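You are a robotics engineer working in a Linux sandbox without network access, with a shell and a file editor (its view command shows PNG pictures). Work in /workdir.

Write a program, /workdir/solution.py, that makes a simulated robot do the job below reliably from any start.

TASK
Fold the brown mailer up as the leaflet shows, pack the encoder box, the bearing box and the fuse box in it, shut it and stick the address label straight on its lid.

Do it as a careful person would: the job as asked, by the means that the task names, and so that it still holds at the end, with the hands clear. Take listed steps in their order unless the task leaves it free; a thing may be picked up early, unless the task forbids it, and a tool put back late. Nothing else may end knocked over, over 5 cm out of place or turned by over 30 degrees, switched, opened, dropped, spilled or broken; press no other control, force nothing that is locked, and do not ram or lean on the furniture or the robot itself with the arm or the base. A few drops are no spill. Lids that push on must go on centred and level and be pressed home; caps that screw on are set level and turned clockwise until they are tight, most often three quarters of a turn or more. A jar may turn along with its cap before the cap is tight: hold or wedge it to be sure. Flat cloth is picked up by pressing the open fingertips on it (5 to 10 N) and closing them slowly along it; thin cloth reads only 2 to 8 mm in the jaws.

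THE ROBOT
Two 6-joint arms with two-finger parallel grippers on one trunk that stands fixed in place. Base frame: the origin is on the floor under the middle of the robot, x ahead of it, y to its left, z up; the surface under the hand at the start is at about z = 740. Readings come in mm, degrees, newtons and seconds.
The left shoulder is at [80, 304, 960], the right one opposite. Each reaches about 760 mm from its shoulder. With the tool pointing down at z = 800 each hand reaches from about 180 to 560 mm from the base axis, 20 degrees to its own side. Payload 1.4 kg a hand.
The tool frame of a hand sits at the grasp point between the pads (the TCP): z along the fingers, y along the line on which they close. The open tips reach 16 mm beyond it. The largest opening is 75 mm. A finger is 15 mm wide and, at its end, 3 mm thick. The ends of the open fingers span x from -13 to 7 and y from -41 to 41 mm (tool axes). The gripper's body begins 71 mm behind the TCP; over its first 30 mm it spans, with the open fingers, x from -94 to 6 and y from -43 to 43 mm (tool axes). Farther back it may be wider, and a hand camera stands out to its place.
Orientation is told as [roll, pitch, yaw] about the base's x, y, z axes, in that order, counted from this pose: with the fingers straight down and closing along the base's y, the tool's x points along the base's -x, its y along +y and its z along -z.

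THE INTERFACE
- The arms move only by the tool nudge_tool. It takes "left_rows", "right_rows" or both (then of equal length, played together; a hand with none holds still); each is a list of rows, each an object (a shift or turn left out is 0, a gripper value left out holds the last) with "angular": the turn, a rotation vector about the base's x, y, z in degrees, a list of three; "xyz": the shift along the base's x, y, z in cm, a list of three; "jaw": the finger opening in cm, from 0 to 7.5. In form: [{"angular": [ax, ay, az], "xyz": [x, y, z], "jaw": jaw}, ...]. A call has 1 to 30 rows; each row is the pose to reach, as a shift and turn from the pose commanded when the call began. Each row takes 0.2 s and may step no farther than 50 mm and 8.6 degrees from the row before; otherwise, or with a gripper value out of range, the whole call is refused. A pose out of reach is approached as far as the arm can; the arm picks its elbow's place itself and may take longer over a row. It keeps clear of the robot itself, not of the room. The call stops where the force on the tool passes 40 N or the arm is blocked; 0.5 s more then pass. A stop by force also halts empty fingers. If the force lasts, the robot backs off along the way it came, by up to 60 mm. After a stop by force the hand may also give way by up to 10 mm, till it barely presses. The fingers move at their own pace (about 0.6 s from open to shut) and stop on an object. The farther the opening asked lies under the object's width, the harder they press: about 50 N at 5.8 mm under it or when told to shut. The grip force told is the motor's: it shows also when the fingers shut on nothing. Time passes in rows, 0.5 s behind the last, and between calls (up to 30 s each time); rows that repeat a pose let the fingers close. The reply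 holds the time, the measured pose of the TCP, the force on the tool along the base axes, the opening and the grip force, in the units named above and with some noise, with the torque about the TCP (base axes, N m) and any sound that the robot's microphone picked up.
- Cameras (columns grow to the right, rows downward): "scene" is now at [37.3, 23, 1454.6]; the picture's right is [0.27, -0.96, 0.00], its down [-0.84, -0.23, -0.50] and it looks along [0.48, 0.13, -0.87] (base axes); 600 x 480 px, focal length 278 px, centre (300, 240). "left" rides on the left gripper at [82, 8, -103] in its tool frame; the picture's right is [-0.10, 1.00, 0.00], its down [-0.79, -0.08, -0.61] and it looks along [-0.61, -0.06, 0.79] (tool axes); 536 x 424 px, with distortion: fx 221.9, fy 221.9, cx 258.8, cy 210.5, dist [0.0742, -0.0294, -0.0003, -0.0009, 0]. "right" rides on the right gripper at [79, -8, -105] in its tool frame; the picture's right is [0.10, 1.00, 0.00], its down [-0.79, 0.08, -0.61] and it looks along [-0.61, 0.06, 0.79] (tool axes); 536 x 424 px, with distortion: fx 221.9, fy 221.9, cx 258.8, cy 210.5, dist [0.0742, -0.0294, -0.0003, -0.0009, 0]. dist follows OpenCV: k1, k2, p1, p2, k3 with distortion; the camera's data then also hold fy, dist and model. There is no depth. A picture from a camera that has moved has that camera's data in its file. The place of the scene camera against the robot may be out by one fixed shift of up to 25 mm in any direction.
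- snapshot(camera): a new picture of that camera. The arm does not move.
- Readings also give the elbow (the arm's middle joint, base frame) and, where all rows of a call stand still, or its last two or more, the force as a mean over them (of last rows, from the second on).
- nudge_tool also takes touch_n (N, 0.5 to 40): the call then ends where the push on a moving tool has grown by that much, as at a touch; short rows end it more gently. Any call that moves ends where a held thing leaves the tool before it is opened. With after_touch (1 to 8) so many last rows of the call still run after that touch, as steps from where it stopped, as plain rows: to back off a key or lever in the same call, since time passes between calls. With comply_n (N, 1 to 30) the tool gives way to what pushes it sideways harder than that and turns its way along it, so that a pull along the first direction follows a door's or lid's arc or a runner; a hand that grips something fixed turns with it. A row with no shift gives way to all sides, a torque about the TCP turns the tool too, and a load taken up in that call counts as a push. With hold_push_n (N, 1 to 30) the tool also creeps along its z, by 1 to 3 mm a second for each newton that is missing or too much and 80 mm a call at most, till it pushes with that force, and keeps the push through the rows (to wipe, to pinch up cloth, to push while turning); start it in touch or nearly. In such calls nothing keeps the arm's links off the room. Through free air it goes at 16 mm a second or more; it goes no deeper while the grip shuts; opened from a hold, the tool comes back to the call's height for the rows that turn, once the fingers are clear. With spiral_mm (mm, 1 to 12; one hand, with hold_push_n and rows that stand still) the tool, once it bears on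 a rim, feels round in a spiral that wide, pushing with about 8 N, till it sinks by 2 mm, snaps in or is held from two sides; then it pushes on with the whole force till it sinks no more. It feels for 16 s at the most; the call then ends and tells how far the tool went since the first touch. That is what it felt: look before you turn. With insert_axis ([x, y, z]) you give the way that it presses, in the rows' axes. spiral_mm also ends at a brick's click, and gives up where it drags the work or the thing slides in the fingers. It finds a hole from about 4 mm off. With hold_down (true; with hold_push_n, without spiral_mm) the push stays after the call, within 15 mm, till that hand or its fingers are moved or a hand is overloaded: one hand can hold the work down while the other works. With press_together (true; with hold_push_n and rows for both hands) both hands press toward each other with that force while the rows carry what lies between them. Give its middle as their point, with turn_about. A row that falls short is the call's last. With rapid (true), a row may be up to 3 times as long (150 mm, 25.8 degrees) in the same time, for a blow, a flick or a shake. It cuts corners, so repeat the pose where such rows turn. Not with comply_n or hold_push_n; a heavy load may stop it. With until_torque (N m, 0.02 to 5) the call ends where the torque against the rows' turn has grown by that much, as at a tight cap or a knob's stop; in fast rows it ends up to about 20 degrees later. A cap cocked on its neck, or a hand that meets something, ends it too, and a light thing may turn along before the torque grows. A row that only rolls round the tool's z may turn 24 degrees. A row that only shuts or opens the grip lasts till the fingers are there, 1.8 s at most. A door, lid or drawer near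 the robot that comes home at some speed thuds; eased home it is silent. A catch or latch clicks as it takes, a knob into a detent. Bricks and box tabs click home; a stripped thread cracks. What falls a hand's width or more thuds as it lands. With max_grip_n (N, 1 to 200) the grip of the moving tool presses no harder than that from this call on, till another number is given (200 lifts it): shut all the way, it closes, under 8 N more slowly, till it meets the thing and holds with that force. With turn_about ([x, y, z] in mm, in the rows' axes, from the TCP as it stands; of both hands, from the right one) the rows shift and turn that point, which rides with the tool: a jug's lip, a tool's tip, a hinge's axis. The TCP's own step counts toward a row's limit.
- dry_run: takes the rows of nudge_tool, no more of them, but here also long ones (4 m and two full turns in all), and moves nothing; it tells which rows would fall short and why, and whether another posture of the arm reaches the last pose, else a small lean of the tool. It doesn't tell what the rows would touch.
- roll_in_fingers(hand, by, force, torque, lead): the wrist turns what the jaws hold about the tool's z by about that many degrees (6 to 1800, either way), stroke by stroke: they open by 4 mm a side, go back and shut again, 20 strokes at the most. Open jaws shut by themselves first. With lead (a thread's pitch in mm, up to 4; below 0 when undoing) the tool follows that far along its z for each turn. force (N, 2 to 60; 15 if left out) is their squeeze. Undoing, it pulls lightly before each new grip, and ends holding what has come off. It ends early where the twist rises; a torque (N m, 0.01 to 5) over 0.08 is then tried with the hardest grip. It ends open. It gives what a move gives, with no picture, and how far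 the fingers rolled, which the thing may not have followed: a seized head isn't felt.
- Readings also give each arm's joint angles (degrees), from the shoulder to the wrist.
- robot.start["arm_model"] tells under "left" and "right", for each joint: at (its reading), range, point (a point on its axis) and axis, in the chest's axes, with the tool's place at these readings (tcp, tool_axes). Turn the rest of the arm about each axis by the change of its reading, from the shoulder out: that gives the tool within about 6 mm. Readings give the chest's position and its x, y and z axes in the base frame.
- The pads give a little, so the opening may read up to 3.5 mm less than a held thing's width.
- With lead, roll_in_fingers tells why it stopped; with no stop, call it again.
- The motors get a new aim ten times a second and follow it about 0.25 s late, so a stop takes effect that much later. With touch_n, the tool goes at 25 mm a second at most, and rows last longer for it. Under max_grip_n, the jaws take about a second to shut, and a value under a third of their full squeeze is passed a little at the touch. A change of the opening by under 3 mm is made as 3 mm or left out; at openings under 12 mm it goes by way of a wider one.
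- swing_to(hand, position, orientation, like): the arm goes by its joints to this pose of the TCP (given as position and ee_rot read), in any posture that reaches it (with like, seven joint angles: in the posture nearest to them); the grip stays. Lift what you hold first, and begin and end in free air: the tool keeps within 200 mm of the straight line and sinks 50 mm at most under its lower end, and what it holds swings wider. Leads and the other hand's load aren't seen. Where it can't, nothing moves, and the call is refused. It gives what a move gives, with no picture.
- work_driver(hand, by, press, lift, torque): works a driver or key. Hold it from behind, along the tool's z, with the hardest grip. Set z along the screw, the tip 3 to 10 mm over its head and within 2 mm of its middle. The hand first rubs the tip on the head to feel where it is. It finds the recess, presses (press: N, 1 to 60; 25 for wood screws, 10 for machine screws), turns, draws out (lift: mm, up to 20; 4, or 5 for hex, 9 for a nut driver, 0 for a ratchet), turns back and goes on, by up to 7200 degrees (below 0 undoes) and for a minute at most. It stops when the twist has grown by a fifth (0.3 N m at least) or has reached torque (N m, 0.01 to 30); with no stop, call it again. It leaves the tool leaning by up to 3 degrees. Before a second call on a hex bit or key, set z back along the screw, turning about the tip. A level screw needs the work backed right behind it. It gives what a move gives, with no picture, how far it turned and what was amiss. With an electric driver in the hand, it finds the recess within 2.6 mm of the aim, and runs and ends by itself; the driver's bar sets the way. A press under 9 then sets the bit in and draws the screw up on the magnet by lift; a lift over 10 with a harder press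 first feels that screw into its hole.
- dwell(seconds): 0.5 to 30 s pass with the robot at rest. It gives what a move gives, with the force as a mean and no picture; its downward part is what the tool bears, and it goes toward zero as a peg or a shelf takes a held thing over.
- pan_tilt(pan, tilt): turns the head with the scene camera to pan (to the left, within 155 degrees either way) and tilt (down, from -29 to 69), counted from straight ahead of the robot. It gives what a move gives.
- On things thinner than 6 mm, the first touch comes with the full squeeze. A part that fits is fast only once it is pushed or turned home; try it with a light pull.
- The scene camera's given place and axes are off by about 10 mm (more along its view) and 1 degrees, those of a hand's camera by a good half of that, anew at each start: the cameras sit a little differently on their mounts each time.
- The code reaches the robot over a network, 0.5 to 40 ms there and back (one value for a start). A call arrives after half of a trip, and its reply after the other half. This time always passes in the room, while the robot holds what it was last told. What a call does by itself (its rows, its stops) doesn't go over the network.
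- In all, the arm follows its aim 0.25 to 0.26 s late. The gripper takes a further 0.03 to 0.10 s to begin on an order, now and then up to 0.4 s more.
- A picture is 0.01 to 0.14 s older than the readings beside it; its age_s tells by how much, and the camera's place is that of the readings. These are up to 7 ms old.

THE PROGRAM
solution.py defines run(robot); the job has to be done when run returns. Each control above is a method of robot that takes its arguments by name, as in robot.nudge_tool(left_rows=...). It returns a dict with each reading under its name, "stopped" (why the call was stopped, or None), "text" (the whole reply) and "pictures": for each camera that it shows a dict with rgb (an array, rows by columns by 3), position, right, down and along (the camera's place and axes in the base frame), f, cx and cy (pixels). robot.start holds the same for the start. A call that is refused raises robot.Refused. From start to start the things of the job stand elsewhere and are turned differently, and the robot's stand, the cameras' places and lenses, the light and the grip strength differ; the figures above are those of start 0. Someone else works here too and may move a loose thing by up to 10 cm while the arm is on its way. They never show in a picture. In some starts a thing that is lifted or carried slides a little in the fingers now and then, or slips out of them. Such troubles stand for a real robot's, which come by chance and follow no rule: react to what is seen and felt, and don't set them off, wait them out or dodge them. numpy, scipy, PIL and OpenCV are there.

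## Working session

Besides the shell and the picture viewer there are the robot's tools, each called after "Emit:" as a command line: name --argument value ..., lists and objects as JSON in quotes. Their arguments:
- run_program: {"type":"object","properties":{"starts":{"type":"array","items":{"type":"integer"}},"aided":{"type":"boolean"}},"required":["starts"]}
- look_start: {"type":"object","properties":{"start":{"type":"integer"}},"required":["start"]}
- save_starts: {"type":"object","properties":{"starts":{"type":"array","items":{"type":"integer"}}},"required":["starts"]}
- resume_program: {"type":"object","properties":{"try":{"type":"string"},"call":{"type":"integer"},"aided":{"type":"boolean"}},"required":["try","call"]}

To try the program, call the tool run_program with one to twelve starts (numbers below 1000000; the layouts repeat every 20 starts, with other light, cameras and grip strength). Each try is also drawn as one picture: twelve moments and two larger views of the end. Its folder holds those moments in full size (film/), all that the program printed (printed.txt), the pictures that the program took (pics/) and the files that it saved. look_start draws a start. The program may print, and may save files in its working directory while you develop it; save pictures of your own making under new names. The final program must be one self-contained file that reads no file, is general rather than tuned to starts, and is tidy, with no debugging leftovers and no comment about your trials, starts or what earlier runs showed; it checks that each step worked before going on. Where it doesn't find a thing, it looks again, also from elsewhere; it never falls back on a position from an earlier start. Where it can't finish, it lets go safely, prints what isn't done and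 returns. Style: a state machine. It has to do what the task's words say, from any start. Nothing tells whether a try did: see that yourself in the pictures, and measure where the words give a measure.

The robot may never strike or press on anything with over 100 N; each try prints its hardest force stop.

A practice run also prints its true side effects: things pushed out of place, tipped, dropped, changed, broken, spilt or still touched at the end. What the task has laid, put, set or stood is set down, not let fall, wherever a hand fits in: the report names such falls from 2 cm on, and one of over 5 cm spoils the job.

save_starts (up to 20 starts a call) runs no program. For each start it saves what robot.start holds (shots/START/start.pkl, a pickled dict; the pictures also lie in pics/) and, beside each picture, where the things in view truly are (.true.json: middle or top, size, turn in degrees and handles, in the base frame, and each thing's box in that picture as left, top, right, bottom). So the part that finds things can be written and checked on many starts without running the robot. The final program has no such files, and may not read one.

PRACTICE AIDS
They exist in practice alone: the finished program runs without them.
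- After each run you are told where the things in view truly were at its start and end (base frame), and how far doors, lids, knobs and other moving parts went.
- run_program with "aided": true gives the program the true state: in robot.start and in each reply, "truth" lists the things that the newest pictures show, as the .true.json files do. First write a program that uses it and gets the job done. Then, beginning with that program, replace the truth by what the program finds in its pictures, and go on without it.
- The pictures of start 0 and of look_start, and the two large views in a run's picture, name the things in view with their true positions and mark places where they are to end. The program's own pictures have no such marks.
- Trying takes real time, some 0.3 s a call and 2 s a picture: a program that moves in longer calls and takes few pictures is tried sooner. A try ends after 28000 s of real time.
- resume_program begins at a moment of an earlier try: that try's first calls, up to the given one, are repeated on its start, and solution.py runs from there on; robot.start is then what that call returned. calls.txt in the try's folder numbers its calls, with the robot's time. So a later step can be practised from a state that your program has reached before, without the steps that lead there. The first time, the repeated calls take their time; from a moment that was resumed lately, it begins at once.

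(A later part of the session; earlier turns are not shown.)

```bash
cd /workdir; cat src/f_work.py
```

```text
# ------------------------------------------------------- working on the card

TIP = np.array([1.0, 0, 16])        # the middle of the fingers' ends
OUTER, INNER = 1, -1
CREASE = 0.6                        # N mm with which each millimetre of a crease resists


def ray(angle):
    """The direction of a flap that is bent by this angle, as (inward, up)."""
    return np.array([-cosd(angle), sind(angle)])


def blend(keys, rows):
    """Rows of numbers that lead evenly from each key to the next."""
    keys = np.array(keys, float)
    return [a + (b - a) * (i + 1) / rows for a, b in zip(keys, keys[1:]) for i in range(rows)]


class Bench:
    """One hand's work across a crease of the mailer, told as (inward, up) from a point on the crease.

    The fingers close in that plane. The hand is the one whose camera then faces the robot."""

    def __init__(self, rig, mailer, hinge, out, camera_side):
        self.rig, self.origin = rig, mailer.pose([*hinge, -CARD / 2])
        self.axes = np.array([-mailer.pose.R @ out, Z])
        self.camera_side = mailer.pose.R @ camera_side
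        self.arm, self.other = (rig.left, rig.right)[::1 if np.cross(out, camera_side)[2] > 0 else -1]

    def hand(self, at, lean, width=0.0, pad=OUTER):
        """The tool's pose with one pad's end at a point and the hand's top leaning outward."""
        R = tool_axes(np.array([sind(lean), -cosd(lean)]) @ self.axes, self.camera_side)
        middle = np.asarray(at) + pad * width / 2 * np.array([cosd(lean), sind(lean)])
        return Pose(self.origin + middle @ self.axes - R @ TIP, R)

    def pad(self, pad):
        """Where one pad's end is now."""
        pose = self.arm.pose
        across = self.axes @ pose.R[:, 1]
        return self.axes @ (pose(TIP) - self.origin) - pad * self.arm.width / 2 * across * np.sign(across[0])

    def step(self, at, lean, width=0.0, pad=OUTER, jaw=None, push=(0, 0)):
        return Step(self.hand(at, lean, width, pad), jaw, np.asarray(push, float) @ self.axes)

    def play(self, steps, settle=1, **options):
        return self.rig.play({self.arm: steps}, settle, **options)

    def enter(self, step, drop=30, jaw=0):
        above = step.pose.shifted(Z * drop)
        self.rig.reach(self.arm, above, jaw)
        self.play(line(above, step.pose, mm=12))

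    def rise(self, height=40):
        self.play(line(self.arm.goal, self.arm.goal.shifted(Z * height), mm=20), 0)

    def hold(self, inward, lean, aside=0.0, force=18):
        """The other hand presses the card down with its closed fingers, leaning away."""
        pose = self.hand((inward, CARD / 2), -lean).shifted(self.camera_side * aside)
        self.rig.reach(self.other, pose.shifted(Z * 25), 0)
        steps = line(pose.shifted(Z * 25), pose.shifted(-3 * Z), mm=8)
        self.rig.play({self.other: steps + [Step(steps[-1].pose, push=-Z * force * k) for k in (0.5, 1)]}, 1)

    def let_go(self):
        pose = self.other.pose
        self.rig.play({self.other: [Step(pose)] + line(pose, pose.shifted(Z * 30))})

    def crack(self, length, width, tilt=42, force=22):
        """Breaks a flat crease: one pad takes the flap's edge, the other presses inside the crease, the hand tips inward."""
        table = -CARD / 2
        outer = lambda gap, lean=7, up=0, **how: self.step((-length - gap, table + up), lean, width, **how)
        self.enter(outer(8, up=12), jaw=width)
        self.play(line(self.arm.goal, outer(8).pose, mm=5) + [outer(8, push=(0, -3))]
                  + [outer(gap, push=(2.5, -2.5)) for gap in (4, 0, -3, -4)])
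        gap = -length - self.pad(OUTER)[0]
        self.play([outer(gap, lean, push=(0, -force * k)) for lean, k in ((5, 0.15), (3, 0.2), (2.3, 0.35), (2.3, 0.5))])
        at = np.array([self.pad(INNER)[0], CARD / 2])
        inner = lambda lean, width, k, jaw=None, off=(0, 0): self.step(at + off, lean, width, INNER, jaw, (0, -force * k))
        self.play([inner(2.3, width, 0.7, width - 4), inner(1.3, width - 1, 1), inner(0.3, width - 1, 1),
                   inner(-0.7, width - 2, 1, width - 11)], 2, max_grip_n=8)
        at[0], held = self.pad(INNER)[0], self.arm.width
        self.play([inner(-lean, held, 1) for lean in np.linspace(3, tilt, round(tilt / 3.5))])
        loose = min(self.arm.width + 3.5, 75)
        self.play([inner(-tilt, self.arm.width, 0.35)], 0)
        self.play([inner(-tilt, loose, 0.2, loose), inner(-tilt, loose, 0, off=(0, 2)), inner(-tilt, loose, 0, off=(-2, 6))]
                  + [inner(-tilt + 4 * i, loose, 0, off=(-2 - 2 * i, 6 + 13 * i)) for i in (1, 2, 3)], 0, max_grip_n=200)

    def behind(self, angle, radius, lean, push=0.0, base=(0, 0)):
        """The closed fingers' ends on the back of a flap."""
        at = base + ray(angle) * radius - ray(angle + 90) * (CARD / 2 + 3)
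        return self.step(np.maximum(at, [-999, 2.5]), lean, jaw=0, push=ray(angle + 90) * push)

    def sweep(self, keys, crease, rows=5):
        """Turns a cracked flap with the closed fingers; the keys are (angle, radius, lean)."""
        self.enter(self.behind(*keys[0]))
        rows = np.array([keys[0]] + blend(keys, rows))
        self.play([self.behind(*row, 1.2 * CREASE * crease / row[1] * (row[0] > last[0])) for last, row in zip(rows, rows[1:])])


def bench_for(rig, mailer, flap):
    """The bench at a flap's crease, the flap's length and the opening that spans it."""
    kind, s, e = (*flap, 0, 0)[:3] if isinstance(flap, tuple) else (flap, 1, 0)
    hinge, out, camera_side, length, width = {
        "wing": ((s * WING_HINGE, 170.5), s * X, -Y, 63.7, 69),
        "ear": ((s * EAR_HINGE, e * 80), s * X, -Y, 41.7, 52),
        "inner": ((s * INNER_HINGE, -24), s * X, s * Y, 71.3, 74),
        "tuck": ((-15, TUCK_HINGE), Y, -X, 65.9, 70),
        "wall": ((-30, s * HALF_DEPTH), s * Y, -X, 72.5, 75)}[kind]
    return Bench(rig, mailer, hinge, out, camera_side), length, width


def crack(rig, mailer, flap, swap):
    bench, length, width = bench_for(rig, mailer, flap)
    if swap:
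        bench.arm = bench.other
    bench.crack(length, width, 27 if "inner" in flap else 42)


def fold_tuck(rig, mailer):
    bench = bench_for(rig, mailer, "tuck")[0]
    bench.hold(72, 36)
    bench.sweep([(0, 84, 40), (0, 50, 40), (45, 48, 40), (90, 44, 40), (135, 38, 36), (178, 32, 34)], 144)
    bench.play([bench.behind(180, 32, 34, 7)], 2)
    bench.play([bench.behind(*row) for row in blend([(180, 32, 34), (130, 36, 34), (80, 42, 35)], 4)], 0)
    bench.rise()
    bench.let_go()


def raise_back(rig, mailer):
    """Gets under the cracked tuck flap and lifts the lid by it, which bends the back wall's crease."""
    bench = Bench(rig, mailer, (-15, HALF_DEPTH), Y, -X)
    bench.hold(74, 42)
    bench.sweep([(0, 245, 40), (0, 204, 40), (20, 209, 40), (50, 209, 42), (80, 185, 42), (105, 130, 40), (131, 105, 36)], 170)
    bench.play([bench.behind(*row) for row in blend([(131, 105, 36), (90, 130, 42), (58, 190, 42), (48, 240, 42)], 3)], 0)
    bench.let_go()


def raise_front(rig, mailer, top=116):
    bench = bench_for(rig, mailer, ("wall", -1))[0]
    bench.hold(48, 18)
    bench.sweep([(0, 90, 40), (0, 60, 40), (45, 58, 42), (85, 56, 42), (top, 56, 36)], 170)
    bench.play([bench.behind(*row) for row in blend([(top, 56, 36), (80, 58, 42), (45, 66, 42), (35, 90, 42)], 3)], 0)
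    bench.rise()
    bench.let_go()


def pinch_front(rig, mailer, arm):
    """Takes the leaning front wall between the fingers and sets it upright."""
    bench = bench_for(rig, mailer, ("wall", -1))[0]
    bench.arm, angle = arm, mailer["wall", -1]
    at = lambda angle, lean, width: bench.step(ray(angle) * 38, lean, jaw=width)
    bench.enter(at(angle, 10, 60), drop=60, jaw=60)
    bench.play([at(*row) for row in blend([(angle, 10, 60), (80, 10, 8), (80, 10, 0)], 4)], 2)
    bench.play([Step(at(a, 90 - a, 0).pose.shifted(-5 * Z), push=-3 * Z) for a in (83, 87, 90)])
    return bench


def carry(rig, arm, start, end):
    """Slides the mailer, which the hand holds, from one pose to another."""
    grip, way = start.inv() * arm.goal, end.minus(start)
    n = int(max(abs(way[5]) / 6, np.linalg.norm(way[:3]) / 20)) + 1
    rig.play({arm: [Step(start.nudged(way * (k + 1) / n) * grip) for k in range(n)]}, 1)


def drop_front(rig, mailer, arm, angle=50):
    bench = bench_for(rig, mailer, ("wall", -1))[0]
    bench.arm = arm
    bench.play([bench.step(ray(a) * 33, 0, jaw=width) for a, width in blend([(90, 0), (80, 25), (angle, 70)], 3)])
    bench.rise(70)


def side_bench(rig, mailer, s, aside=0.0):
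    return Bench(rig, mailer, (s * HALF_LENGTH, aside), s * X, s * Y)


def ear_path(mailer, s, e):
    """The steps that bring the closed fingers behind an ear, turn it inward and take them away again."""
    ear, wall = ("ear", s, e), ("wall", e)
    outward, behind_wall = mailer.pose.R @ (s * X), mailer.pose.R @ (e * Y)
    R = tool_axes(-sind(41) * outward - cosd(41) * Z, Z)

    def behind(angle, radius=28, gap=0.0, load=1.0):
        risen = load * np.interp(angle, (0, 15, 60, 105), (0, 1, 0.9, 0.1)) * np.clip(78 - mailer[wall], 0, 24)
        frame = mailer.bent({wall: mailer[wall] + risen, ear: angle}).frame(ear)
        normal = frame.R[:, 2]
        gap += CARD + np.abs(normal @ R[:, :2]) @ [8, 3]
        at = frame([s * (EAR_HINGE + radius), e * (HALF_DEPTH + 38), -gap])
        return Step(Pose(at - R @ TIP, R), 0, 1.5 * load * min(angle / 15, 1) * normal)

    start = behind(0, 32).pose.shifted(24 * behind_wall)
    beside = start.shifted(40 * outward + 25 * Z)
    off = behind(50, 30, 6, 0.3).pose
    return ([Step(beside)] + line(beside, start, mm=15),
            line(start, behind(0).pose, mm=10) + [behind(angle) for angle in np.linspace(7, 112, 16)],
            [behind(angle, load=0.6) for angle in (95, 78, 60)] + line(off, off.shifted(45 * outward + 25 * Z), mm=18))


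def fold_ear(rig, mailer, s, e):
    """Pokes an ear of the leaning front or back wall inward from behind; the wall rises under the push."""
    entry, push, back = ear_path(mailer, s, e)
    rig.reach(rig.left, entry[0].pose, 0)
    rig.play({rig.left: entry[1:]}, 1)
    rig.play({rig.left: push}, 1)
    rig.play({rig.left: back})


def curl_side(rig, mailer, s):
    """Lifts a side by its cracked inner wall, then pushes it over just behind its top, which breaks that crease too.

    The finger slides toward the top only while the side is slack: under load it would fold the inner wall alone."""
    bench = side_bench(rig, mailer, s, 5 * s)

    def behind(outer, top, inner, radius, width=0.0, force=0.0):
        angle = outer + top + inner
        normal = ray(angle + 90)
        at = WALL * ray(outer) + 7 * ray(outer + top) + radius * ray(angle) - normal * (1.5 + 3 * abs(sind(angle + 43)))
        return bench.step(np.maximum(at, [-999, 1.5]), 43, width, INNER, width, normal * force)

    lift = [(0, 0, 0, 88, 0, 0), (0, 0, 0, 60, 0, 0), (15, 4, 15, 58, 0, 0.4), (42, 6, 19, 58, 0, 0.5), (74, 8, 22, 59, 0, 0.6)]
    deeper = [lift[-1], (44, 0, 10, 55, 0, 0), (46, 0, 10, 19, 0, 0)]
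    over = [deeper[-1], (66, 3, 13, 19, 20, 0.3), (87, 5, 17, 20, 46, 0.5), (99, 9, 22, 22, 48, 0.5)]
    bench.enter(behind(*lift[0]))
    for keys in (lift, deeper, over):
        bench.play([behind(*row) for row in blend(keys, 4)])
    down = [(24, 92, 43, 48), (39, 78, 35, 54), (34, 62, 20, 46), (31, 47, 10, 38)]
    for k in range(3): bench.play([bench.step((inward, up), lean, width, INNER, width) for inward, up, lean, width in blend(down[k:k+2], 3)])
    return bench


def seat_tab(bench):
    """Pinches the doubled wall until its tab stands over the slot and strokes it down; tells whether it clicked."""
    on = lambda up, width, push=0, inward=-1.5: bench.step((inward, up), 0, width, jaw=width, push=(0, -push))
    bench.play([on(12, 32, inward=-4), on(12, 26, inward=-3), on(12, 21), on(15, 16), on(19, 16)])
    clicks = bench.rig.clicks
    for width in (9, 10, 8, 9, 7, 9):
        clicked = bench.rig.clicks > clicks
        bench.play([on(up, width, push) for up, push in ((19, 1), (16, 2), (13, 3), (9, 4), (6, 5))], 2)
        bench.play([on(up, 16) for up in (10, 14, 19)])
        if clicked:
            break
    return bench.rig.clicks > clicks


def wall_grip(s, camera_side, aside=0.0):
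    """The tool's pose, in the mailer's frame, with the fingers on either side of a locked side wall."""
    R = tool_axes(-Z, camera_side * Y)
    return Pose([s * (HALF_LENGTH - 0.5), aside, 45] - R @ TIP, R)


def take_wall(rig, arm, pose):
    rig.reach(arm, pose.shifted(45 * Z), 40)
    rig.play({arm: line(arm.goal, pose, mm=14) + [Step(pose, 20), Step(pose, 14)]})
    rig.play({arm: [Step(pose, 0)]}, 2, max_grip_n=25)


def leave_wall(rig, arm):
    pose = arm.goal
    rig.play({arm: [Step(pose, 34)] * 2 + line(pose, pose.shifted(45 * Z), mm=18)}, max_grip_n=200)


def lift_over(rig, arm, start, end, height):
    """Carries the mailer, which the hand holds, through the air from one pose to another."""
    grip, way = start.inv() * arm.goal, end.minus(start)
    n = int(max(abs(way[5]) / 7, np.linalg.norm(way[:3]) / 25)) + 1
    poses = [(start.nudged(way * k / n) * grip).shifted(height * Z) for k in range(n + 1)]
    rig.play({arm: line(arm.goal, poses[0], mm=20) + [Step(pose) for pose in poses[1:]]}, 1)
    rig.play({arm: line(poses[-1], end * grip, mm=15)}, 1)


def leaning(mailer, back, right=0.0, camera_side=-X):
    """Tool axes with the hand's top leaning toward the mailer's back and its right."""
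    return mailer.pose.R @ tool_axes(-np.array([np.tan(np.radians(right)), np.tan(np.radians(back)), 1]), camera_side)


def touch(frame, point, R, face=-1, gap=0.0, push=0.0):
    """The step that brings the closed fingers' ends onto a panel's outer (-1) or inner (1) face."""
    gap += CARD / 2 + np.abs(frame.R[:, 2] @ R[:, :2]) @ [8, 3]
    return Step(Pose(frame([*point, face * gap - CARD / 2]) - R @ TIP, R), 0, -face * push * frame.R[:, 2])


def press(rig, arm, point, R, force, drop=25):
    """Sets the closed fingers down on a point and keeps them pressed there."""
    pose = Pose(point - R @ TIP, R)
    rig.reach(arm, pose.shifted(Z * drop), 0)
    steps = line(arm.goal, pose.shifted(Z * 12), mm=20) + line(pose.shifted(Z * 12), pose.shifted(-3 * Z), mm=8)
    rig.play({arm: steps + [Step(steps[-1].pose, push=-Z * force * k) for k in (0.5, 1)]}, 1)


def let_go(rig, arm, height=30):
    pose = arm.pose
    rig.play({arm: [Step(pose)] + line(pose, pose.shifted(Z * height), mm=20)})


def set_walls(rig, mailer):
    """Pushes the back and front walls upright against each other, until the ears snap under the side walls' tops."""
    def on(e, angle, push=0.0, gap=0.0, radius=55):
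        frame = mailer.bent({("wall", e): angle}).frame(("wall", e))
        return touch(frame, (-30, e * (HALF_DEPTH + radius)), leaning(mailer, e * 44), gap=gap, push=push)

    left, right = rig.left, rig.right
    press(rig, right, mailer.pose([-30, 18, 0]), leaning(mailer, -36), 18)
    start = on(1, mailer["wall", 1]).pose
    rig.reach(left, start.shifted(mailer.pose.R @ [0, 70, 0]), 0)
    rig.go(left, start, mm=15)
    rig.play({left: [on(1, a, 3) for a in np.linspace(mailer["wall", 1], 78, 5)] + [on(1, 85, push) for push in (3, 5, 7, 8)]}, 2)
    rig.play({left: [on(1, 90, 1), on(1, 90)]}, 1)
    let_go(rig, right, 30)
    rig.reach(right, on(-1, mailer["wall", -1] - 10, radius=95).pose, 0)
    rig.go(right, on(-1, mailer["wall", -1] - 5).pose, mm=12)
    rig.play({right: [on(-1, a, 2) for a in np.linspace(mailer["wall", -1], 78, 6)]}, 1)
    rig.play({arm: [on(e, angle, push) for push in (3, 5, 7, 8)] for arm, e, angle in ((left, 1, 90), (right, -1, 85))}, 2)
    rig.play({arm: [on(e, 90, gap=gap) for gap in (0, 12, 30, 50)] for arm, e in ((left, 1), (right, -1))})


def front_grip():
    """The tool's pose, in the mailer's frame, with the fingers on either side of the upright front wall."""
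    return Pose([33, -HALF_DEPTH, 48] - FINGERS_DOWN @ TIP, FINGERS_DOWN)


def side_arm(rig, mailer, s):
    """The arm on the same side of the robot as one end of the mailer."""
    return rig.left if s * mailer.pose.R[1, 0] > 0 else rig.right


def hold_side(rig, mailer, s):
    press(rig, side_arm(rig, mailer, s), mailer.pose([s * 84, -20, WALL + 2]), leaning(mailer, 0, s * 35, -s * X), 12)


def fold_wing(rig, mailer, s):
    """Folds a wing of the upright lid right over, so that it springs back no farther than square."""
    arm = side_arm(rig, mailer, s)

    def behind(angle, give, radius, back, gap, push):
        frame = mailer.bent({"lid": mailer["lid"] + give, ("wing", s): angle}).frame(("wing", s))
        return touch(frame, (s * (WING_HINGE + radius), LID_HINGE + 48), leaning(mailer, back, s * 38, -s * X), gap=gap, push=push)

    keys = [(0, 0, 48, 10, 20, 0), (0, 0, 48, 10, 0, 0), (25, 6, 49, 8, 0, 1.2), (65, 3, 49, 0, 0, 1.2), (105, -2, 48, -5, 0, 1),
            (145, -6, 46, -15, 0, 1), (178, -12, 44, -22, 0, 1.2)]
    start = behind(*keys[0]).pose
    rig.reach(arm, start.shifted(-30 * start.R[:, 2]), 0)
    rig.go(arm, start, mm=15)
    for k in range(len(keys) - 1): rig.play({arm: [behind(*row) for row in blend(keys[k:k+2], 4)]}, 1)
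    rig.play({arm: [behind(*row) for row in blend([keys[-1], (140, -4, 46, -15, 0, 0), (80, 0, 48, 0, 8, 0)], 4)]})
    rig.go(arm, arm.goal.shifted(-35 * arm.goal.R[:, 2]))


def open_lid(rig, mailer, most=-75):
    """Hooks the tuck flap and bends the lid back, so that it stays clear of the packing hand."""
    def hook(angle, lean, gap=0.0):
        frame = mailer.bent({"lid": angle, "tuck": mailer["tuck"] + (angle - mailer["lid"]) / 6}).frame("tuck")
        return Step(touch_pose(frame, (0, TUCK_HINGE + 40), leaning(mailer, lean), 1, gap), 0)

    start = hook(mailer["lid"], 10, 22).pose
    rig.reach(rig.left, start.shifted(45 * Z), 0)
    rig.play({rig.left: line(rig.left.goal, start, mm=15) + [hook(a, 10) for a in np.linspace(mailer["lid"], most, 14)]}, 1)
    rig.play({rig.left: [hook(a, 10) for a in np.linspace(most, -25, 6)]})
    rig.go(rig.left, rig.left.goal.shifted(25 * Z))


def bend_tuck(rig, mailer, lid=-100, most=115):
    """Takes the tuck flap by its edge and leads it down behind the box, which bends both its crease and the lid's."""
    def on(lid, tuck, width, beyond=0.0):
        frame = mailer.bent({"lid": lid, "tuck": tuck}).frame("tuck")
        R = frame.R @ tool_axes(-Y, -X)
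        return Step(Pose(frame([-25, TUCK_HINGE + 42 + beyond, -CARD / 2]) - R @ TIP, R), width)

    start = mailer["lid"], mailer["tuck"]
    rig.reach(rig.left, on(*start, 50, 50).pose, 50)
    rig.play({rig.left: line(rig.left.goal, on(*start, 50).pose, mm=15) + [on(*start, 14)] * 2})
    rig.play({rig.left: [on(*start, 0)]}, 2, max_grip_n=20)
    rig.play({rig.left: [on(*row, 0) for row in blend([start, (lid, most)], 14)]}, 1)
    rest = 0.6 * (lid + 15), 0.6 * (most - 15)
    rig.play({rig.left: [on(*row, 0) for row in blend([(lid, most), rest], 8)]})
    rig.play({rig.left: [on(*rest, 40)] * 2 + line(on(*rest, 40).pose, on(*rest, 40, 50).pose, mm=20)}, max_grip_n=200)
```

```bash
cd /workdir; cat src/c_camera.py src/d_mailer.py src/e_fit.py src/g_plan.py
```

```text
# ------------------------------------------------------------------- cameras

CARD_WARMTH = 0.28      # by how much log(red / blue) of the card exceeds the table's


def colour_cast(warmth, light):
    """The table's warmth in a picture that shows both the table and the card."""
    counts = np.histogram(warmth[light > np.percentile(light, 55)], np.arange(-0.3, 0.9, 0.01))[0]
    counts = np.convolve(counts, [1, 2, 3, 2, 1], "same").astype(float)
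    shift = round(CARD_WARMTH * 100)
    return (counts[:-shift] * counts[shift:]).argmax() * 0.01 - 0.295


class View:
    """A picture with its lens and the pose of its camera."""

    def __init__(self, picture, cast=None):
        self.rgb = np.asarray(picture["rgb"])
        u, _, v = np.linalg.svd(np.column_stack([picture["right"], picture["down"], picture["along"]]))
        self.pose = Pose(picture["position"], u @ v)
        self.f = np.array([picture["f"], picture.get("fy", picture["f"])], float)
        self.c = np.array([picture["cx"], picture["cy"]], float)
        self.dist = np.array(picture.get("dist", np.zeros(5)), float)
        self.soft = cv2.GaussianBlur(self.rgb.astype(np.float32), (0, 0), 0.8) + 1
        self.light = self.soft.mean(-1)
        self.warmth = np.log(self.soft[..., 0] / self.soft[..., 2])
        self.cast = float(colour_cast(self.warmth, self.light) if cast is None else cast)
        self.tint = (self.warmth - self.cast) / CARD_WARMTH         # 0 on the table, 1 on the card
        self.brown = self.soft[..., 0] - self.soft[..., 2] * float(np.exp(self.cast))
        self.shade = self.light / np.percentile(self.light, 85)
        self.open = np.ones_like(self.light)
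        self.doubt = np.array([1.2] * 3 + [0.2] * 3)                # of the camera's pose: mm and degrees

    def hide(self, cloud, margin):
        """Marks the part of the picture that a convex thing covers."""
        ahead = (cloud - self.pose.p) @ self.pose.R[:, 2] > 5
        if ahead.sum() >= 3:
            hull = cv2.convexHull(np.clip(self.project(cloud[ahead]), -3000, 3000).astype(np.int32))
            cv2.fillConvexPoly(self.open, hull, 0)
            cv2.polylines(self.open, [hull], True, 0, 2 * margin)

    def card(self):
        """At half size: 1 where the picture shows card, -1 where it shows something else, 0 where it cannot tell."""
        vote = np.clip(3 * self.tint - 1.5, -1, 1) * np.clip(self.shade * 6 - 0.8, 0, 1) * self.open
        vote[self.tint > 3.2] = 0
        return vote[::2, ::2]

    def at(self, pose):
        other = copy.copy(self)
        other.pose = pose
        return other

    def project(self, points):
        local = (np.asarray(points, float) - self.pose.p) @ self.pose.R
        depth = np.maximum(local[..., 2], 1.0)
        x, y = local[..., 0] / depth, local[..., 1] / depth
        r2 = np.minimum(x * x + y * y, 2.6)
        k1, k2, p1, p2, k3 = self.dist
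        gain = 1 + r2 * (k1 + r2 * (k2 + r2 * k3))
        return np.stack([x * gain + 2 * p1 * x * y + p2 * (r2 + 2 * x * x),
                         y * gain + p1 * (r2 + 2 * y * y) + 2 * p2 * x * y], -1) * self.f + self.c

    def rays(self, pixels):
        pixels = np.asarray(pixels, float)
        lens = np.array([[self.f[0], 0, self.c[0]], [0, self.f[1], self.c[1]], [0, 0, 1]])
        flat = cv2.undistortPointsIter(pixels.reshape(-1, 1, 2), lens, self.dist, None, None, (3, 30, 1e-6))
        flat = flat.reshape(pixels.shape)
        return np.concatenate([flat, np.ones_like(flat[..., :1])], -1) @ self.pose.R.T

    def on_level(self, pixels, z):
        rays = self.rays(pixels)
        return self.pose.p + rays * (z - self.pose.p[2]) / rays[..., 2:]

    def inside(self, pixels, border=3):
        height, width = self.light.shape
        return ((pixels >= border) & (pixels < [width - border, height - border])).all(-1)

    def sees(self, points, pixels):
        local = (points - self.pose.p) @ self.pose.R
        return self.inside(pixels) & (local[..., 2] > 0.55 * np.linalg.norm(local, axis=-1))


def sample(image, pixels, outside=np.nan):
    pixels = np.asarray(pixels, np.float32)
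    grid = pixels if pixels.ndim == 3 else pixels[None]
    values = cv2.remap(image, grid[..., 0], grid[..., 1], cv2.INTER_LINEAR, borderValue=(outside,) * 4)
    return values if pixels.ndim == 3 else values[0]



# ---------------------------------------------------------------- the mailer
# Its frame lies in the middle of its floor's upper face: x along its length, y toward the lid.
# Panels are drawn where they lie in the flat blank; -1 names its left side and +1 its right.

TABLE, CARD = 740.0, 3.0
HALF_DEPTH, HALF_LENGTH, WALL = 46.5, 88.2, 73.0
EAR_HINGE, WING_HINGE, INNER_HINGE, INNER_END = 85.0, 77.0, 168.1, 239.5
LID_HINGE, TUCK_HINGE = 119.4, 209.1
EAR = [(85, 49.7), (123, 49.7), (126.7, 53.5), (126.7, 102), (101.5, 116.5), (85, 117.7)]
WING = [(77, 122), (90, 124), (105, 130), (120, 140), (133, 153), (140.7, 161), (140.7, 180.5), (77, 202.5)]


class Panel:
    def __init__(self, name, parent, hinge, out, outline):
        self.name, self.parent = name, parent
        self.hinge = np.array([*hinge, -CARD / 2])
        self.out = np.array(out, float)
        self.outline = np.array(outline, float)
        if cv2.contourArea(self.outline.astype(np.float32), True) < 0:
            self.outline = self.outline[::-1]


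def across(half):
    """An outline that is the same left and right."""
    return half + [(-x, y) for x, y in half[::-1]]


def side_panels(s):
    strip = lambda half: [(s * x, y) for x, y in half] + [(s * x, -y) for x, y in half[::-1]]
    return [
        Panel(("outer", s), "floor", (s * HALF_LENGTH, 0), s * X, strip([(88.2, 48), (161.5, 48)])),
        Panel(("top", s), ("outer", s), (s * 161.2, 0), s * X, strip([(161.2, 44), (168.1, 43.7)])),
        Panel(("inner", s), ("top", s), (s * INNER_HINGE, 0), s * X,
              strip([(168.1, 43.6), (239.4, 41.1), (239.4, 9), (243, 7)])),
        Panel(("ear", s, -1), ("wall", -1), (s * EAR_HINGE, 0), s * X, [(s * x, -y) for x, y in EAR]),
        Panel(("ear", s, 1), ("wall", 1), (s * EAR_HINGE, 0), s * X, [(s * x, y) for x, y in EAR]),
        Panel(("wing", s), "lid", (s * WING_HINGE, 0), s * X, [(s * x, y) for x, y in WING])]


PANELS = [
    Panel("floor", None, (0, 0), X, across([(88.2, -46.5), (88.2, 46.5)])),
    Panel(("wall", -1), "floor", (0, -HALF_DEPTH), -Y, across([(85, -46.5), (85, -119), (11, -119), (8, -111), (1, -108)])),
    Panel(("wall", 1), "floor", (0, HALF_DEPTH), Y, across([(85, 46.5), (85, 119.4)])),
    Panel("lid", ("wall", 1), (0, LID_HINGE), Y, across([(77.4, 119.4), (77.4, 209.6)])),
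    Panel("tuck", "lid", (0, TUCK_HINGE), Y, across([(72, 209.1), (71, 257), (69, 264), (64, 271), (57, 275)])),
] + side_panels(-1) + side_panels(1)
INDEX = {panel.name: i for i, panel in enumerate(PANELS)}


def rim_samples(spacing=4.0, phase=0.5):
    """Points on the panels' borders, the outward direction at each and the panel it belongs to."""
    points, outward, owner = [], [], []
    for i, panel in enumerate(PANELS):
        for a, b in zip(panel.outline, np.roll(panel.outline, -1, 0)):
            n = int(np.linalg.norm(b - a) / spacing) + (phase == 0)
            for k in range(n):
                points.append([*(a + (b - a) * (k + phase) / n), -CARD / 2])
                outward.append(unit([b[1] - a[1], a[0] - b[0], 0]))
                owner.append(i)
    return np.array(points), np.array(outward), np.array(owner)


def panel_map():
    """For each half millimetre of the flat blank, the panel there, or -1."""
    chart = np.full((1200, 1200), -1, np.int16)
    for i, panel in enumerate(PANELS):
        cv2.fillPoly(chart, [np.round((panel.outline + 300) * 32).astype(np.int32)], i, shift=4)
    return chart


RIM, RIM_OUT, RIM_PANEL = rim_samples()
CORNERS, _, CORNER_PANEL = rim_samples(45.0, 0.0)
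PANEL_MAP = panel_map()
GRID = np.argwhere(PANEL_MAP[::36, ::36] >= 0) * 36
SKIN = np.vstack([RIM[::3], np.c_[GRID[:, ::-1] / 2 - 300, np.full(len(GRID), -CARD / 2)]])
SKIN_PANEL = np.r_[RIM_PANEL[::3], PANEL_MAP[tuple(GRID.T)]]


class Mailer:
    """Where the mailer lies and how far each of its creases is bent."""

    def __init__(self, place, angles=None):
        self.place = np.array(place, float)
        self.angles = np.zeros(len(PANELS)) if angles is None else np.array(angles, float)
        self.pose = flat_pose(place[0], place[1], TABLE + CARD, place[2])
        self.frames = [self.pose]
        for panel, angle in zip(PANELS[1:], self.angles[1:]):
            R = turn(np.array([panel.out[1], -panel.out[0], 0]) * angle)
            self.frames.append(self.frames[INDEX[panel.parent]] * Pose(panel.hinge - R @ panel.hinge, R))
        self.origins = np.array([frame.p for frame in self.frames])
        self.axes = np.array([frame.R for frame in self.frames])

    def __getitem__(self, name):
        return self.angles[INDEX[name]]

    def frame(self, name):
        return self.frames[INDEX[name]]

    def bent(self, changes):
        angles = self.angles.copy()
        for name, angle in changes.items():
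            angles[INDEX[name]] = angle
        return Mailer(self.place, angles)

    def locate(self, points, owners):
        return self.origins[owners] + np.einsum("nij,nj->ni", self.axes[owners], points)

    def skin(self):
        """Points all over what stands up from the table."""
        points = self.locate(SKIN, SKIN_PANEL)
        return points[points[:, 2] > TABLE + 2 * CARD]

    def changed(self, change):
        return Mailer(self.place + change[:3], self.angles + change[3:])

    def silhouette(self, view):
        """The pixels that it covers, at half size."""
        mask = np.zeros_like(view.light[::2, ::2], np.uint8)
        pixels = np.round(np.clip(view.project(self.locate(CORNERS, CORNER_PANEL)), -4000, 4000) * 8).astype(np.int32)
        for i in range(len(PANELS)):
            cv2.fillPoly(mask, [pixels[CORNER_PANEL == i]], 1, shift=4)
        return mask > 0

    def covers(self, eye, rays, faces=(0, -CARD)):
        """Which rays from the eye meet the card."""
        start = np.einsum("pij,pi->pj", self.axes, eye - self.origins)[:, None]
        way = rays @ self.axes
        hit = np.zeros(len(rays), bool)
        for z in faces:
            reach = (z - start[..., 2]) / (way[..., 2] + 1e-9)
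            cell = np.clip((start[..., :2] + way[..., :2] * reach[..., None] + 300) * 2 + 0.5, 0, 1199).astype(int)
            hit |= ((PANEL_MAP[cell[..., 1], cell[..., 0]] == np.arange(len(PANELS))[:, None]) & (reach > 0)).any(0)
        return hit


class Contour:
    """The points at which a view should see the card against something else."""

    def __init__(self, view, mailer):
        axes = mailer.axes[RIM_PANEL]
        eye = np.einsum("nij,ni->nj", axes, view.pose.p - mailer.origins[RIM_PANEL]) - RIM
        face = -np.sign(eye[:, 2] * (eye * RIM_OUT).sum(1))
        points = RIM + Z * face[:, None] * CARD / 2
        world = mailer.locate(points, RIM_PANEL)
        pixels = view.project(world)
        tangent = view.project(mailer.locate(points + np.cross(Z, RIM_OUT), RIM_PANEL)) - pixels
        normal = unit(np.c_[-tangent[:, 1], tangent[:, 0]] + 1e-9)
        inward = view.project(mailer.locate(points - 0.2 * RIM_OUT - Z * face[:, None] * 0.2, RIM_PANEL)) - pixels
        normal *= -np.sign((normal * inward).sum(1, keepdims=True))
        keep = np.nonzero(view.sees(world, pixels) & (np.linalg.norm(tangent, axis=1) > 0.12))[0]
        for gap in (2.0, 5.0):
            if len(keep):
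                keep = keep[~mailer.covers(view.pose.p, view.rays(pixels[keep] + gap * normal[keep]))]
        self.index, self.points, self.owners = keep, points[keep], RIM_PANEL[keep]
        self.pixels, self.normal = pixels[keep], normal[keep]
        self.weight = np.minimum(np.linalg.norm(tangent[keep], axis=1), 1) ** 0.5

    def select(self, chosen):
        for name, values in list(vars(self).items()):
            setattr(self, name, values[chosen])
        return self

    def match(self, view, reach):
        """Moves each pixel to the nearby border of the card's colour, and drops those that find none."""
        offsets = np.arange(-reach - 2, reach + 2.01, 0.5)
        strips = self.pixels[:, None] + self.normal[:, None] * offsets[:, None]
        brown, tint, shade, free = (sample(image, strips, 0) for image in (view.brown, view.tint, view.shade, view.open))
        step = brown[:, :-6] - brown[:, 6:]
        strength = np.clip(tint[:, :-8], 0, 1) - np.clip(tint[:, 8:], 0, 1)
        strength[(np.minimum(free[:, 8:], free[:, :-8]) < 1) | (shade[:, 8:] < 0.3)] = 0
        best = (strength * (1 - 0.3 * (offsets[4:-4] / (reach + 1)) ** 2)).argmax(1)
        step = np.where(np.abs(np.arange(step.shape[1]) - 1 - best[:, None]) <= 4, step, 0)
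        weight = np.maximum(step - 0.7 * step.max(1, keepdims=True), 0) + 1e-9
        self.pixels = self.pixels + self.normal * ((weight * offsets[3:-3]).sum(1) / weight.sum(1))[:, None]
        return self.select(strength[np.arange(len(best)), best] > 0.4)

    def misses(self, view, mailer):
        return ((view.project(mailer.locate(self.points, self.owners)) - self.pixels) * self.normal).sum(1)


# ------------------------------------------------- fitting it to the pictures

PIXEL_NOISE = 2.0       # of one border point, allowing for the errors that its neighbours share


def doubts(shift=0.0, yaw=0.0, angles=()):
    """The spread of the mailer's place and of the named creases' angles."""
    doubt = np.r_[shift, shift, yaw, np.zeros(len(PANELS))]
    for name in angles:
        doubt[3 + INDEX[name]] = angles[name]
    return doubt


def slopes(function, x, step=0.05):
    value = function(x)
    return value, np.column_stack([(function(x + step * way) - value) / step for way in np.eye(len(x))])


def robust_step(misses, J, x, spread, scale):
    """The change of x that best removes the misses, outliers aside, and the information it rests on."""
    change = np.zeros(len(x))
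    for _ in range(6):
        weight = 1 / (1 + ((misses + J @ change) / scale) ** 2)
        information = J.T @ (J * weight[:, None])
        change = -np.linalg.solve(information + np.diag(spread ** -2.0), J.T @ (misses * weight) + x / spread ** 2)
    return change, information


class Fit:
    """Lays the mailer onto some views, each unknown held near its guess by its spread."""

    def __init__(self, views, guess, doubt):
        self.given, self.guess, self.free = views, guess, np.nonzero(doubt)[0]
        self.spread = np.concatenate([doubt[self.free]] + [view.doubt for view in views])
        self.x = np.zeros(len(self.spread))
        self.search()
        for reach in (9, 6, 4, 3):
            self.refine(reach)
        self.mailer, self.views = self.state(self.x)

    def state(self, x):
        change = np.zeros(3 + len(PANELS))
        change[self.free] = x[:len(self.free)]
        nudges = x[len(self.free):].reshape(-1, 6)
        return self.guess.changed(change), [v.at(v.pose.nudged(six)) for v, six in zip(self.given, nudges)]

    def search(self):
        """Tries the doubtful unknowns one by one for the silhouette that holds the most card."""
        votes = [view.card() for view in self.given]

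        def score(x):
            mailer, views = self.state(x)
            held = sum(vote[mailer.silhouette(view)].sum() for vote, view in zip(votes, views))
            return held - 5 * ((x / self.spread) ** 2).sum()

        best = score(self.x)
        for share in (0.8, 0.4, 0.2, 0.1):
            for i in np.nonzero(self.spread * share > 0.7)[0]:
                tries = [self.x + np.eye(len(self.x))[i] * self.spread[i] * share * k for k in (-3, -2, -1, 1, 2, 3)]
                scores = [score(x) for x in tries]
                if max(scores) > best:
                    best, self.x = max(scores), tries[int(np.argmax(scores))]

    def refine(self, reach):
        mailer, views = self.state(self.x)
        expected = [Contour(view, mailer) for view in views]
        self.expected = sum(len(c.index) for c in expected)
        self.contours = [c.match(view, reach) for c, view in zip(expected, views)]

        def misses(x):
            mailer, views = self.state(x)
            return np.concatenate([c.misses(v, mailer) * c.weight for c, v in zip(self.contours, views)]) / PIXEL_NOISE

        value, J = slopes(misses, self.x)
        change, self.information = robust_step(value, J, self.x, self.spread, reach / 4 / PIXEL_NOISE)
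        self.x = self.x + change
        self.agreeing = int((np.abs(value + J @ change) * PIXEL_NOISE < 1).sum())

    def spread_left(self):
        """How uncertain the mailer's place and angles still are."""
        variance = np.diag(np.linalg.inv(self.information + np.diag(self.spread ** -2.0)))
        left = np.zeros(3 + len(PANELS))
        left[self.free] = np.sqrt(variance[:len(self.free)])
        return left


# --------------------------------------------------------------- calibration

FINGER_CORNERS = np.array([[5.1, -39.6, 16], [5.1, 39.6, 16]])      # the open fingers' points as their camera sees them


def find_fingertip(view, near):
    """The pixel of a dark finger's point near an expected pixel, or NaN."""
    x0, y0 = np.round(near).astype(int) - [30, 35]
    patch = cv2.resize(view.light[y0:y0 + 75, x0:x0 + 60], None, fx=4, fy=4, interpolation=cv2.INTER_CUBIC)
    dark, bright = np.percentile(patch[-40:], 15), np.percentile(patch[:60], 50)
    labels = cv2.connectedComponents((patch < (dark + bright) / 2).astype(np.uint8))[1]
    roots = labels[-1][labels[-1] > 0]
    if bright > 1.8 * dark and len(roots):
        ys, xs = np.nonzero(labels == np.bincount(roots).argmax())
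        top = ys.min()
        if top >= 4 and np.ptp(xs[ys < top + 30]) <= 70:
            return (np.array([xs[ys < top + 8].mean(), top - 0.5]) + 0.5) / 4 - 0.5 + [x0, y0]
    return np.full(2, np.nan)


class Sighting:
    """Where a hand's camera was against the flat blank, and how well the picture tells it."""

    def __init__(self, arm, view, blank):
        self.arm, self.joints, self.view = arm, view.joints, view
        fit = Fit([view], blank, doubts())
        self.camera, self.agreeing = blank.pose.inv() * fit.views[0].pose, fit.agreeing
        spread = np.linalg.inv(fit.information + 1e-4 * np.eye(6)) + np.diag([0.3] * 3 + [0.06] * 3) ** 2
        self.weight = np.linalg.cholesky(np.linalg.inv(spread)).T
        expected = view.at(arm.mount.nudged(arm.errors[12:])).project(FINGER_CORNERS)
        self.tips = np.array([find_fingertip(view, pixel) for pixel in expected])

    def misses(self, errors, blank):
        tips = self.view.at(self.arm.mount.nudged(errors[12:])).project(FINGER_CORNERS) - self.tips
        pose = self.arm.camera(self.joints, errors).minus(blank.pose * self.camera)
        return np.r_[self.weight @ pose, np.nan_to_num(tips).ravel() / 1.5]


def calibrate(arms, sightings, blank):
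    """Sets the arms' errors to agree with the sightings; returns the blank's place and the typical miss."""
    spread = np.r_[30, 30, 10, np.tile(ERROR_SPREAD, len(arms))]
    errors = lambda x: dict(zip(arms, x[3:].reshape(len(arms), -1) + USUAL_ERRORS))

    def misses(x):
        placed, each = Mailer(blank.place + x[:3]), errors(x)
        return np.concatenate([s.misses(each[s.arm], placed) for s in sightings])

    x = np.zeros(len(spread))
    for scale in (50, 10, 3, 2):
        value, J = slopes(misses, x)
        x = x + robust_step(value, J, x, spread, scale)[0]
    for arm in arms:
        arm.errors = errors(x)[arm]
    return Mailer(blank.place + x[:3]), float(np.median(np.abs(misses(x).reshape(-1, 10)[:, :6])))

# ------------------------------------------------ where to put the mailer

def yielded(step):
    """Roughly the pose that has to be commanded for a step's push."""
    twist = np.cross(step.pose.R @ WRIST_TO_TCP / 1000, step.push) / STIFFNESS[-1]
    return step.pose.nudged(np.r_[2 * step.push + np.cross(twist, step.pose.R @ WRIST_TO_TCP), np.degrees(twist)])


def thinned(poses, mm=14.0, deg=6.0):
    kept = []
    for pose in poses:
        if not any(np.linalg.norm(pose.p - k.p) < mm and np.trace(pose.R.T @ k.R) > 1 + 2 * cosd(deg) for k in kept):
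            kept.append(pose)
    return kept


class Sketch:
    """Stands in for the rig and only notes the steps that some work on the mailer takes, in the mailer's frame."""

    class Hand:
        def __init__(self, side):
            self.side, self.steps, self.width = side, [], 0.0

    def __init__(self, work, mailer):
        self.left, self.right = self.Hand("left"), self.Hand("right")
        work(self, Mailer((0, 0, 0), mailer.angles))

    def reach(self, arm, pose, jaw=None):
        self.play({arm: [Step(pose, jaw)]})

    def play(self, paths, settle=0, **options):
        for arm, steps in paths.items():
            for step in steps:
                arm.width = arm.width if step.jaw is None else step.jaw
                arm.steps.append(Step(step.pose, arm.width, step.push))
            arm.pose = arm.goal = steps[-1].pose
        return True


def placed(places, points):
    """Points of the mailer's frame for each of many places (x, y, yaw)."""
    c, s = cosd(places[:, 2:]), sind(places[:, 2:])
    x, y, z = np.asarray(points, float).T
    return np.stack([places[:, :1] + c * x - s * y, places[:, 1:2] + s * x + c * y, z + 0 * c], -1)


def reach_left(arm, steps, places):
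    """For each place of the mailer, the degrees that the arm has to spare over the steps."""
    spare = np.full(len(places), 30.0)
    turns = Rotation.from_euler("z", places[:, 2:], degrees=True).as_matrix()
    for pose in thinned([yielded(step) for step in steps] + [step.pose for step in steps]):
        live = np.nonzero(spare > 0)[0]
        margin = arm.margin(Pose(placed(places[live], [pose.p])[:, 0], turns[live] @ pose.R))
        spare[live] = np.minimum(spare[live], np.where(trunk_gap(placed(places[live], pose(BULK))) > 0, margin, -1))
    return spare
```

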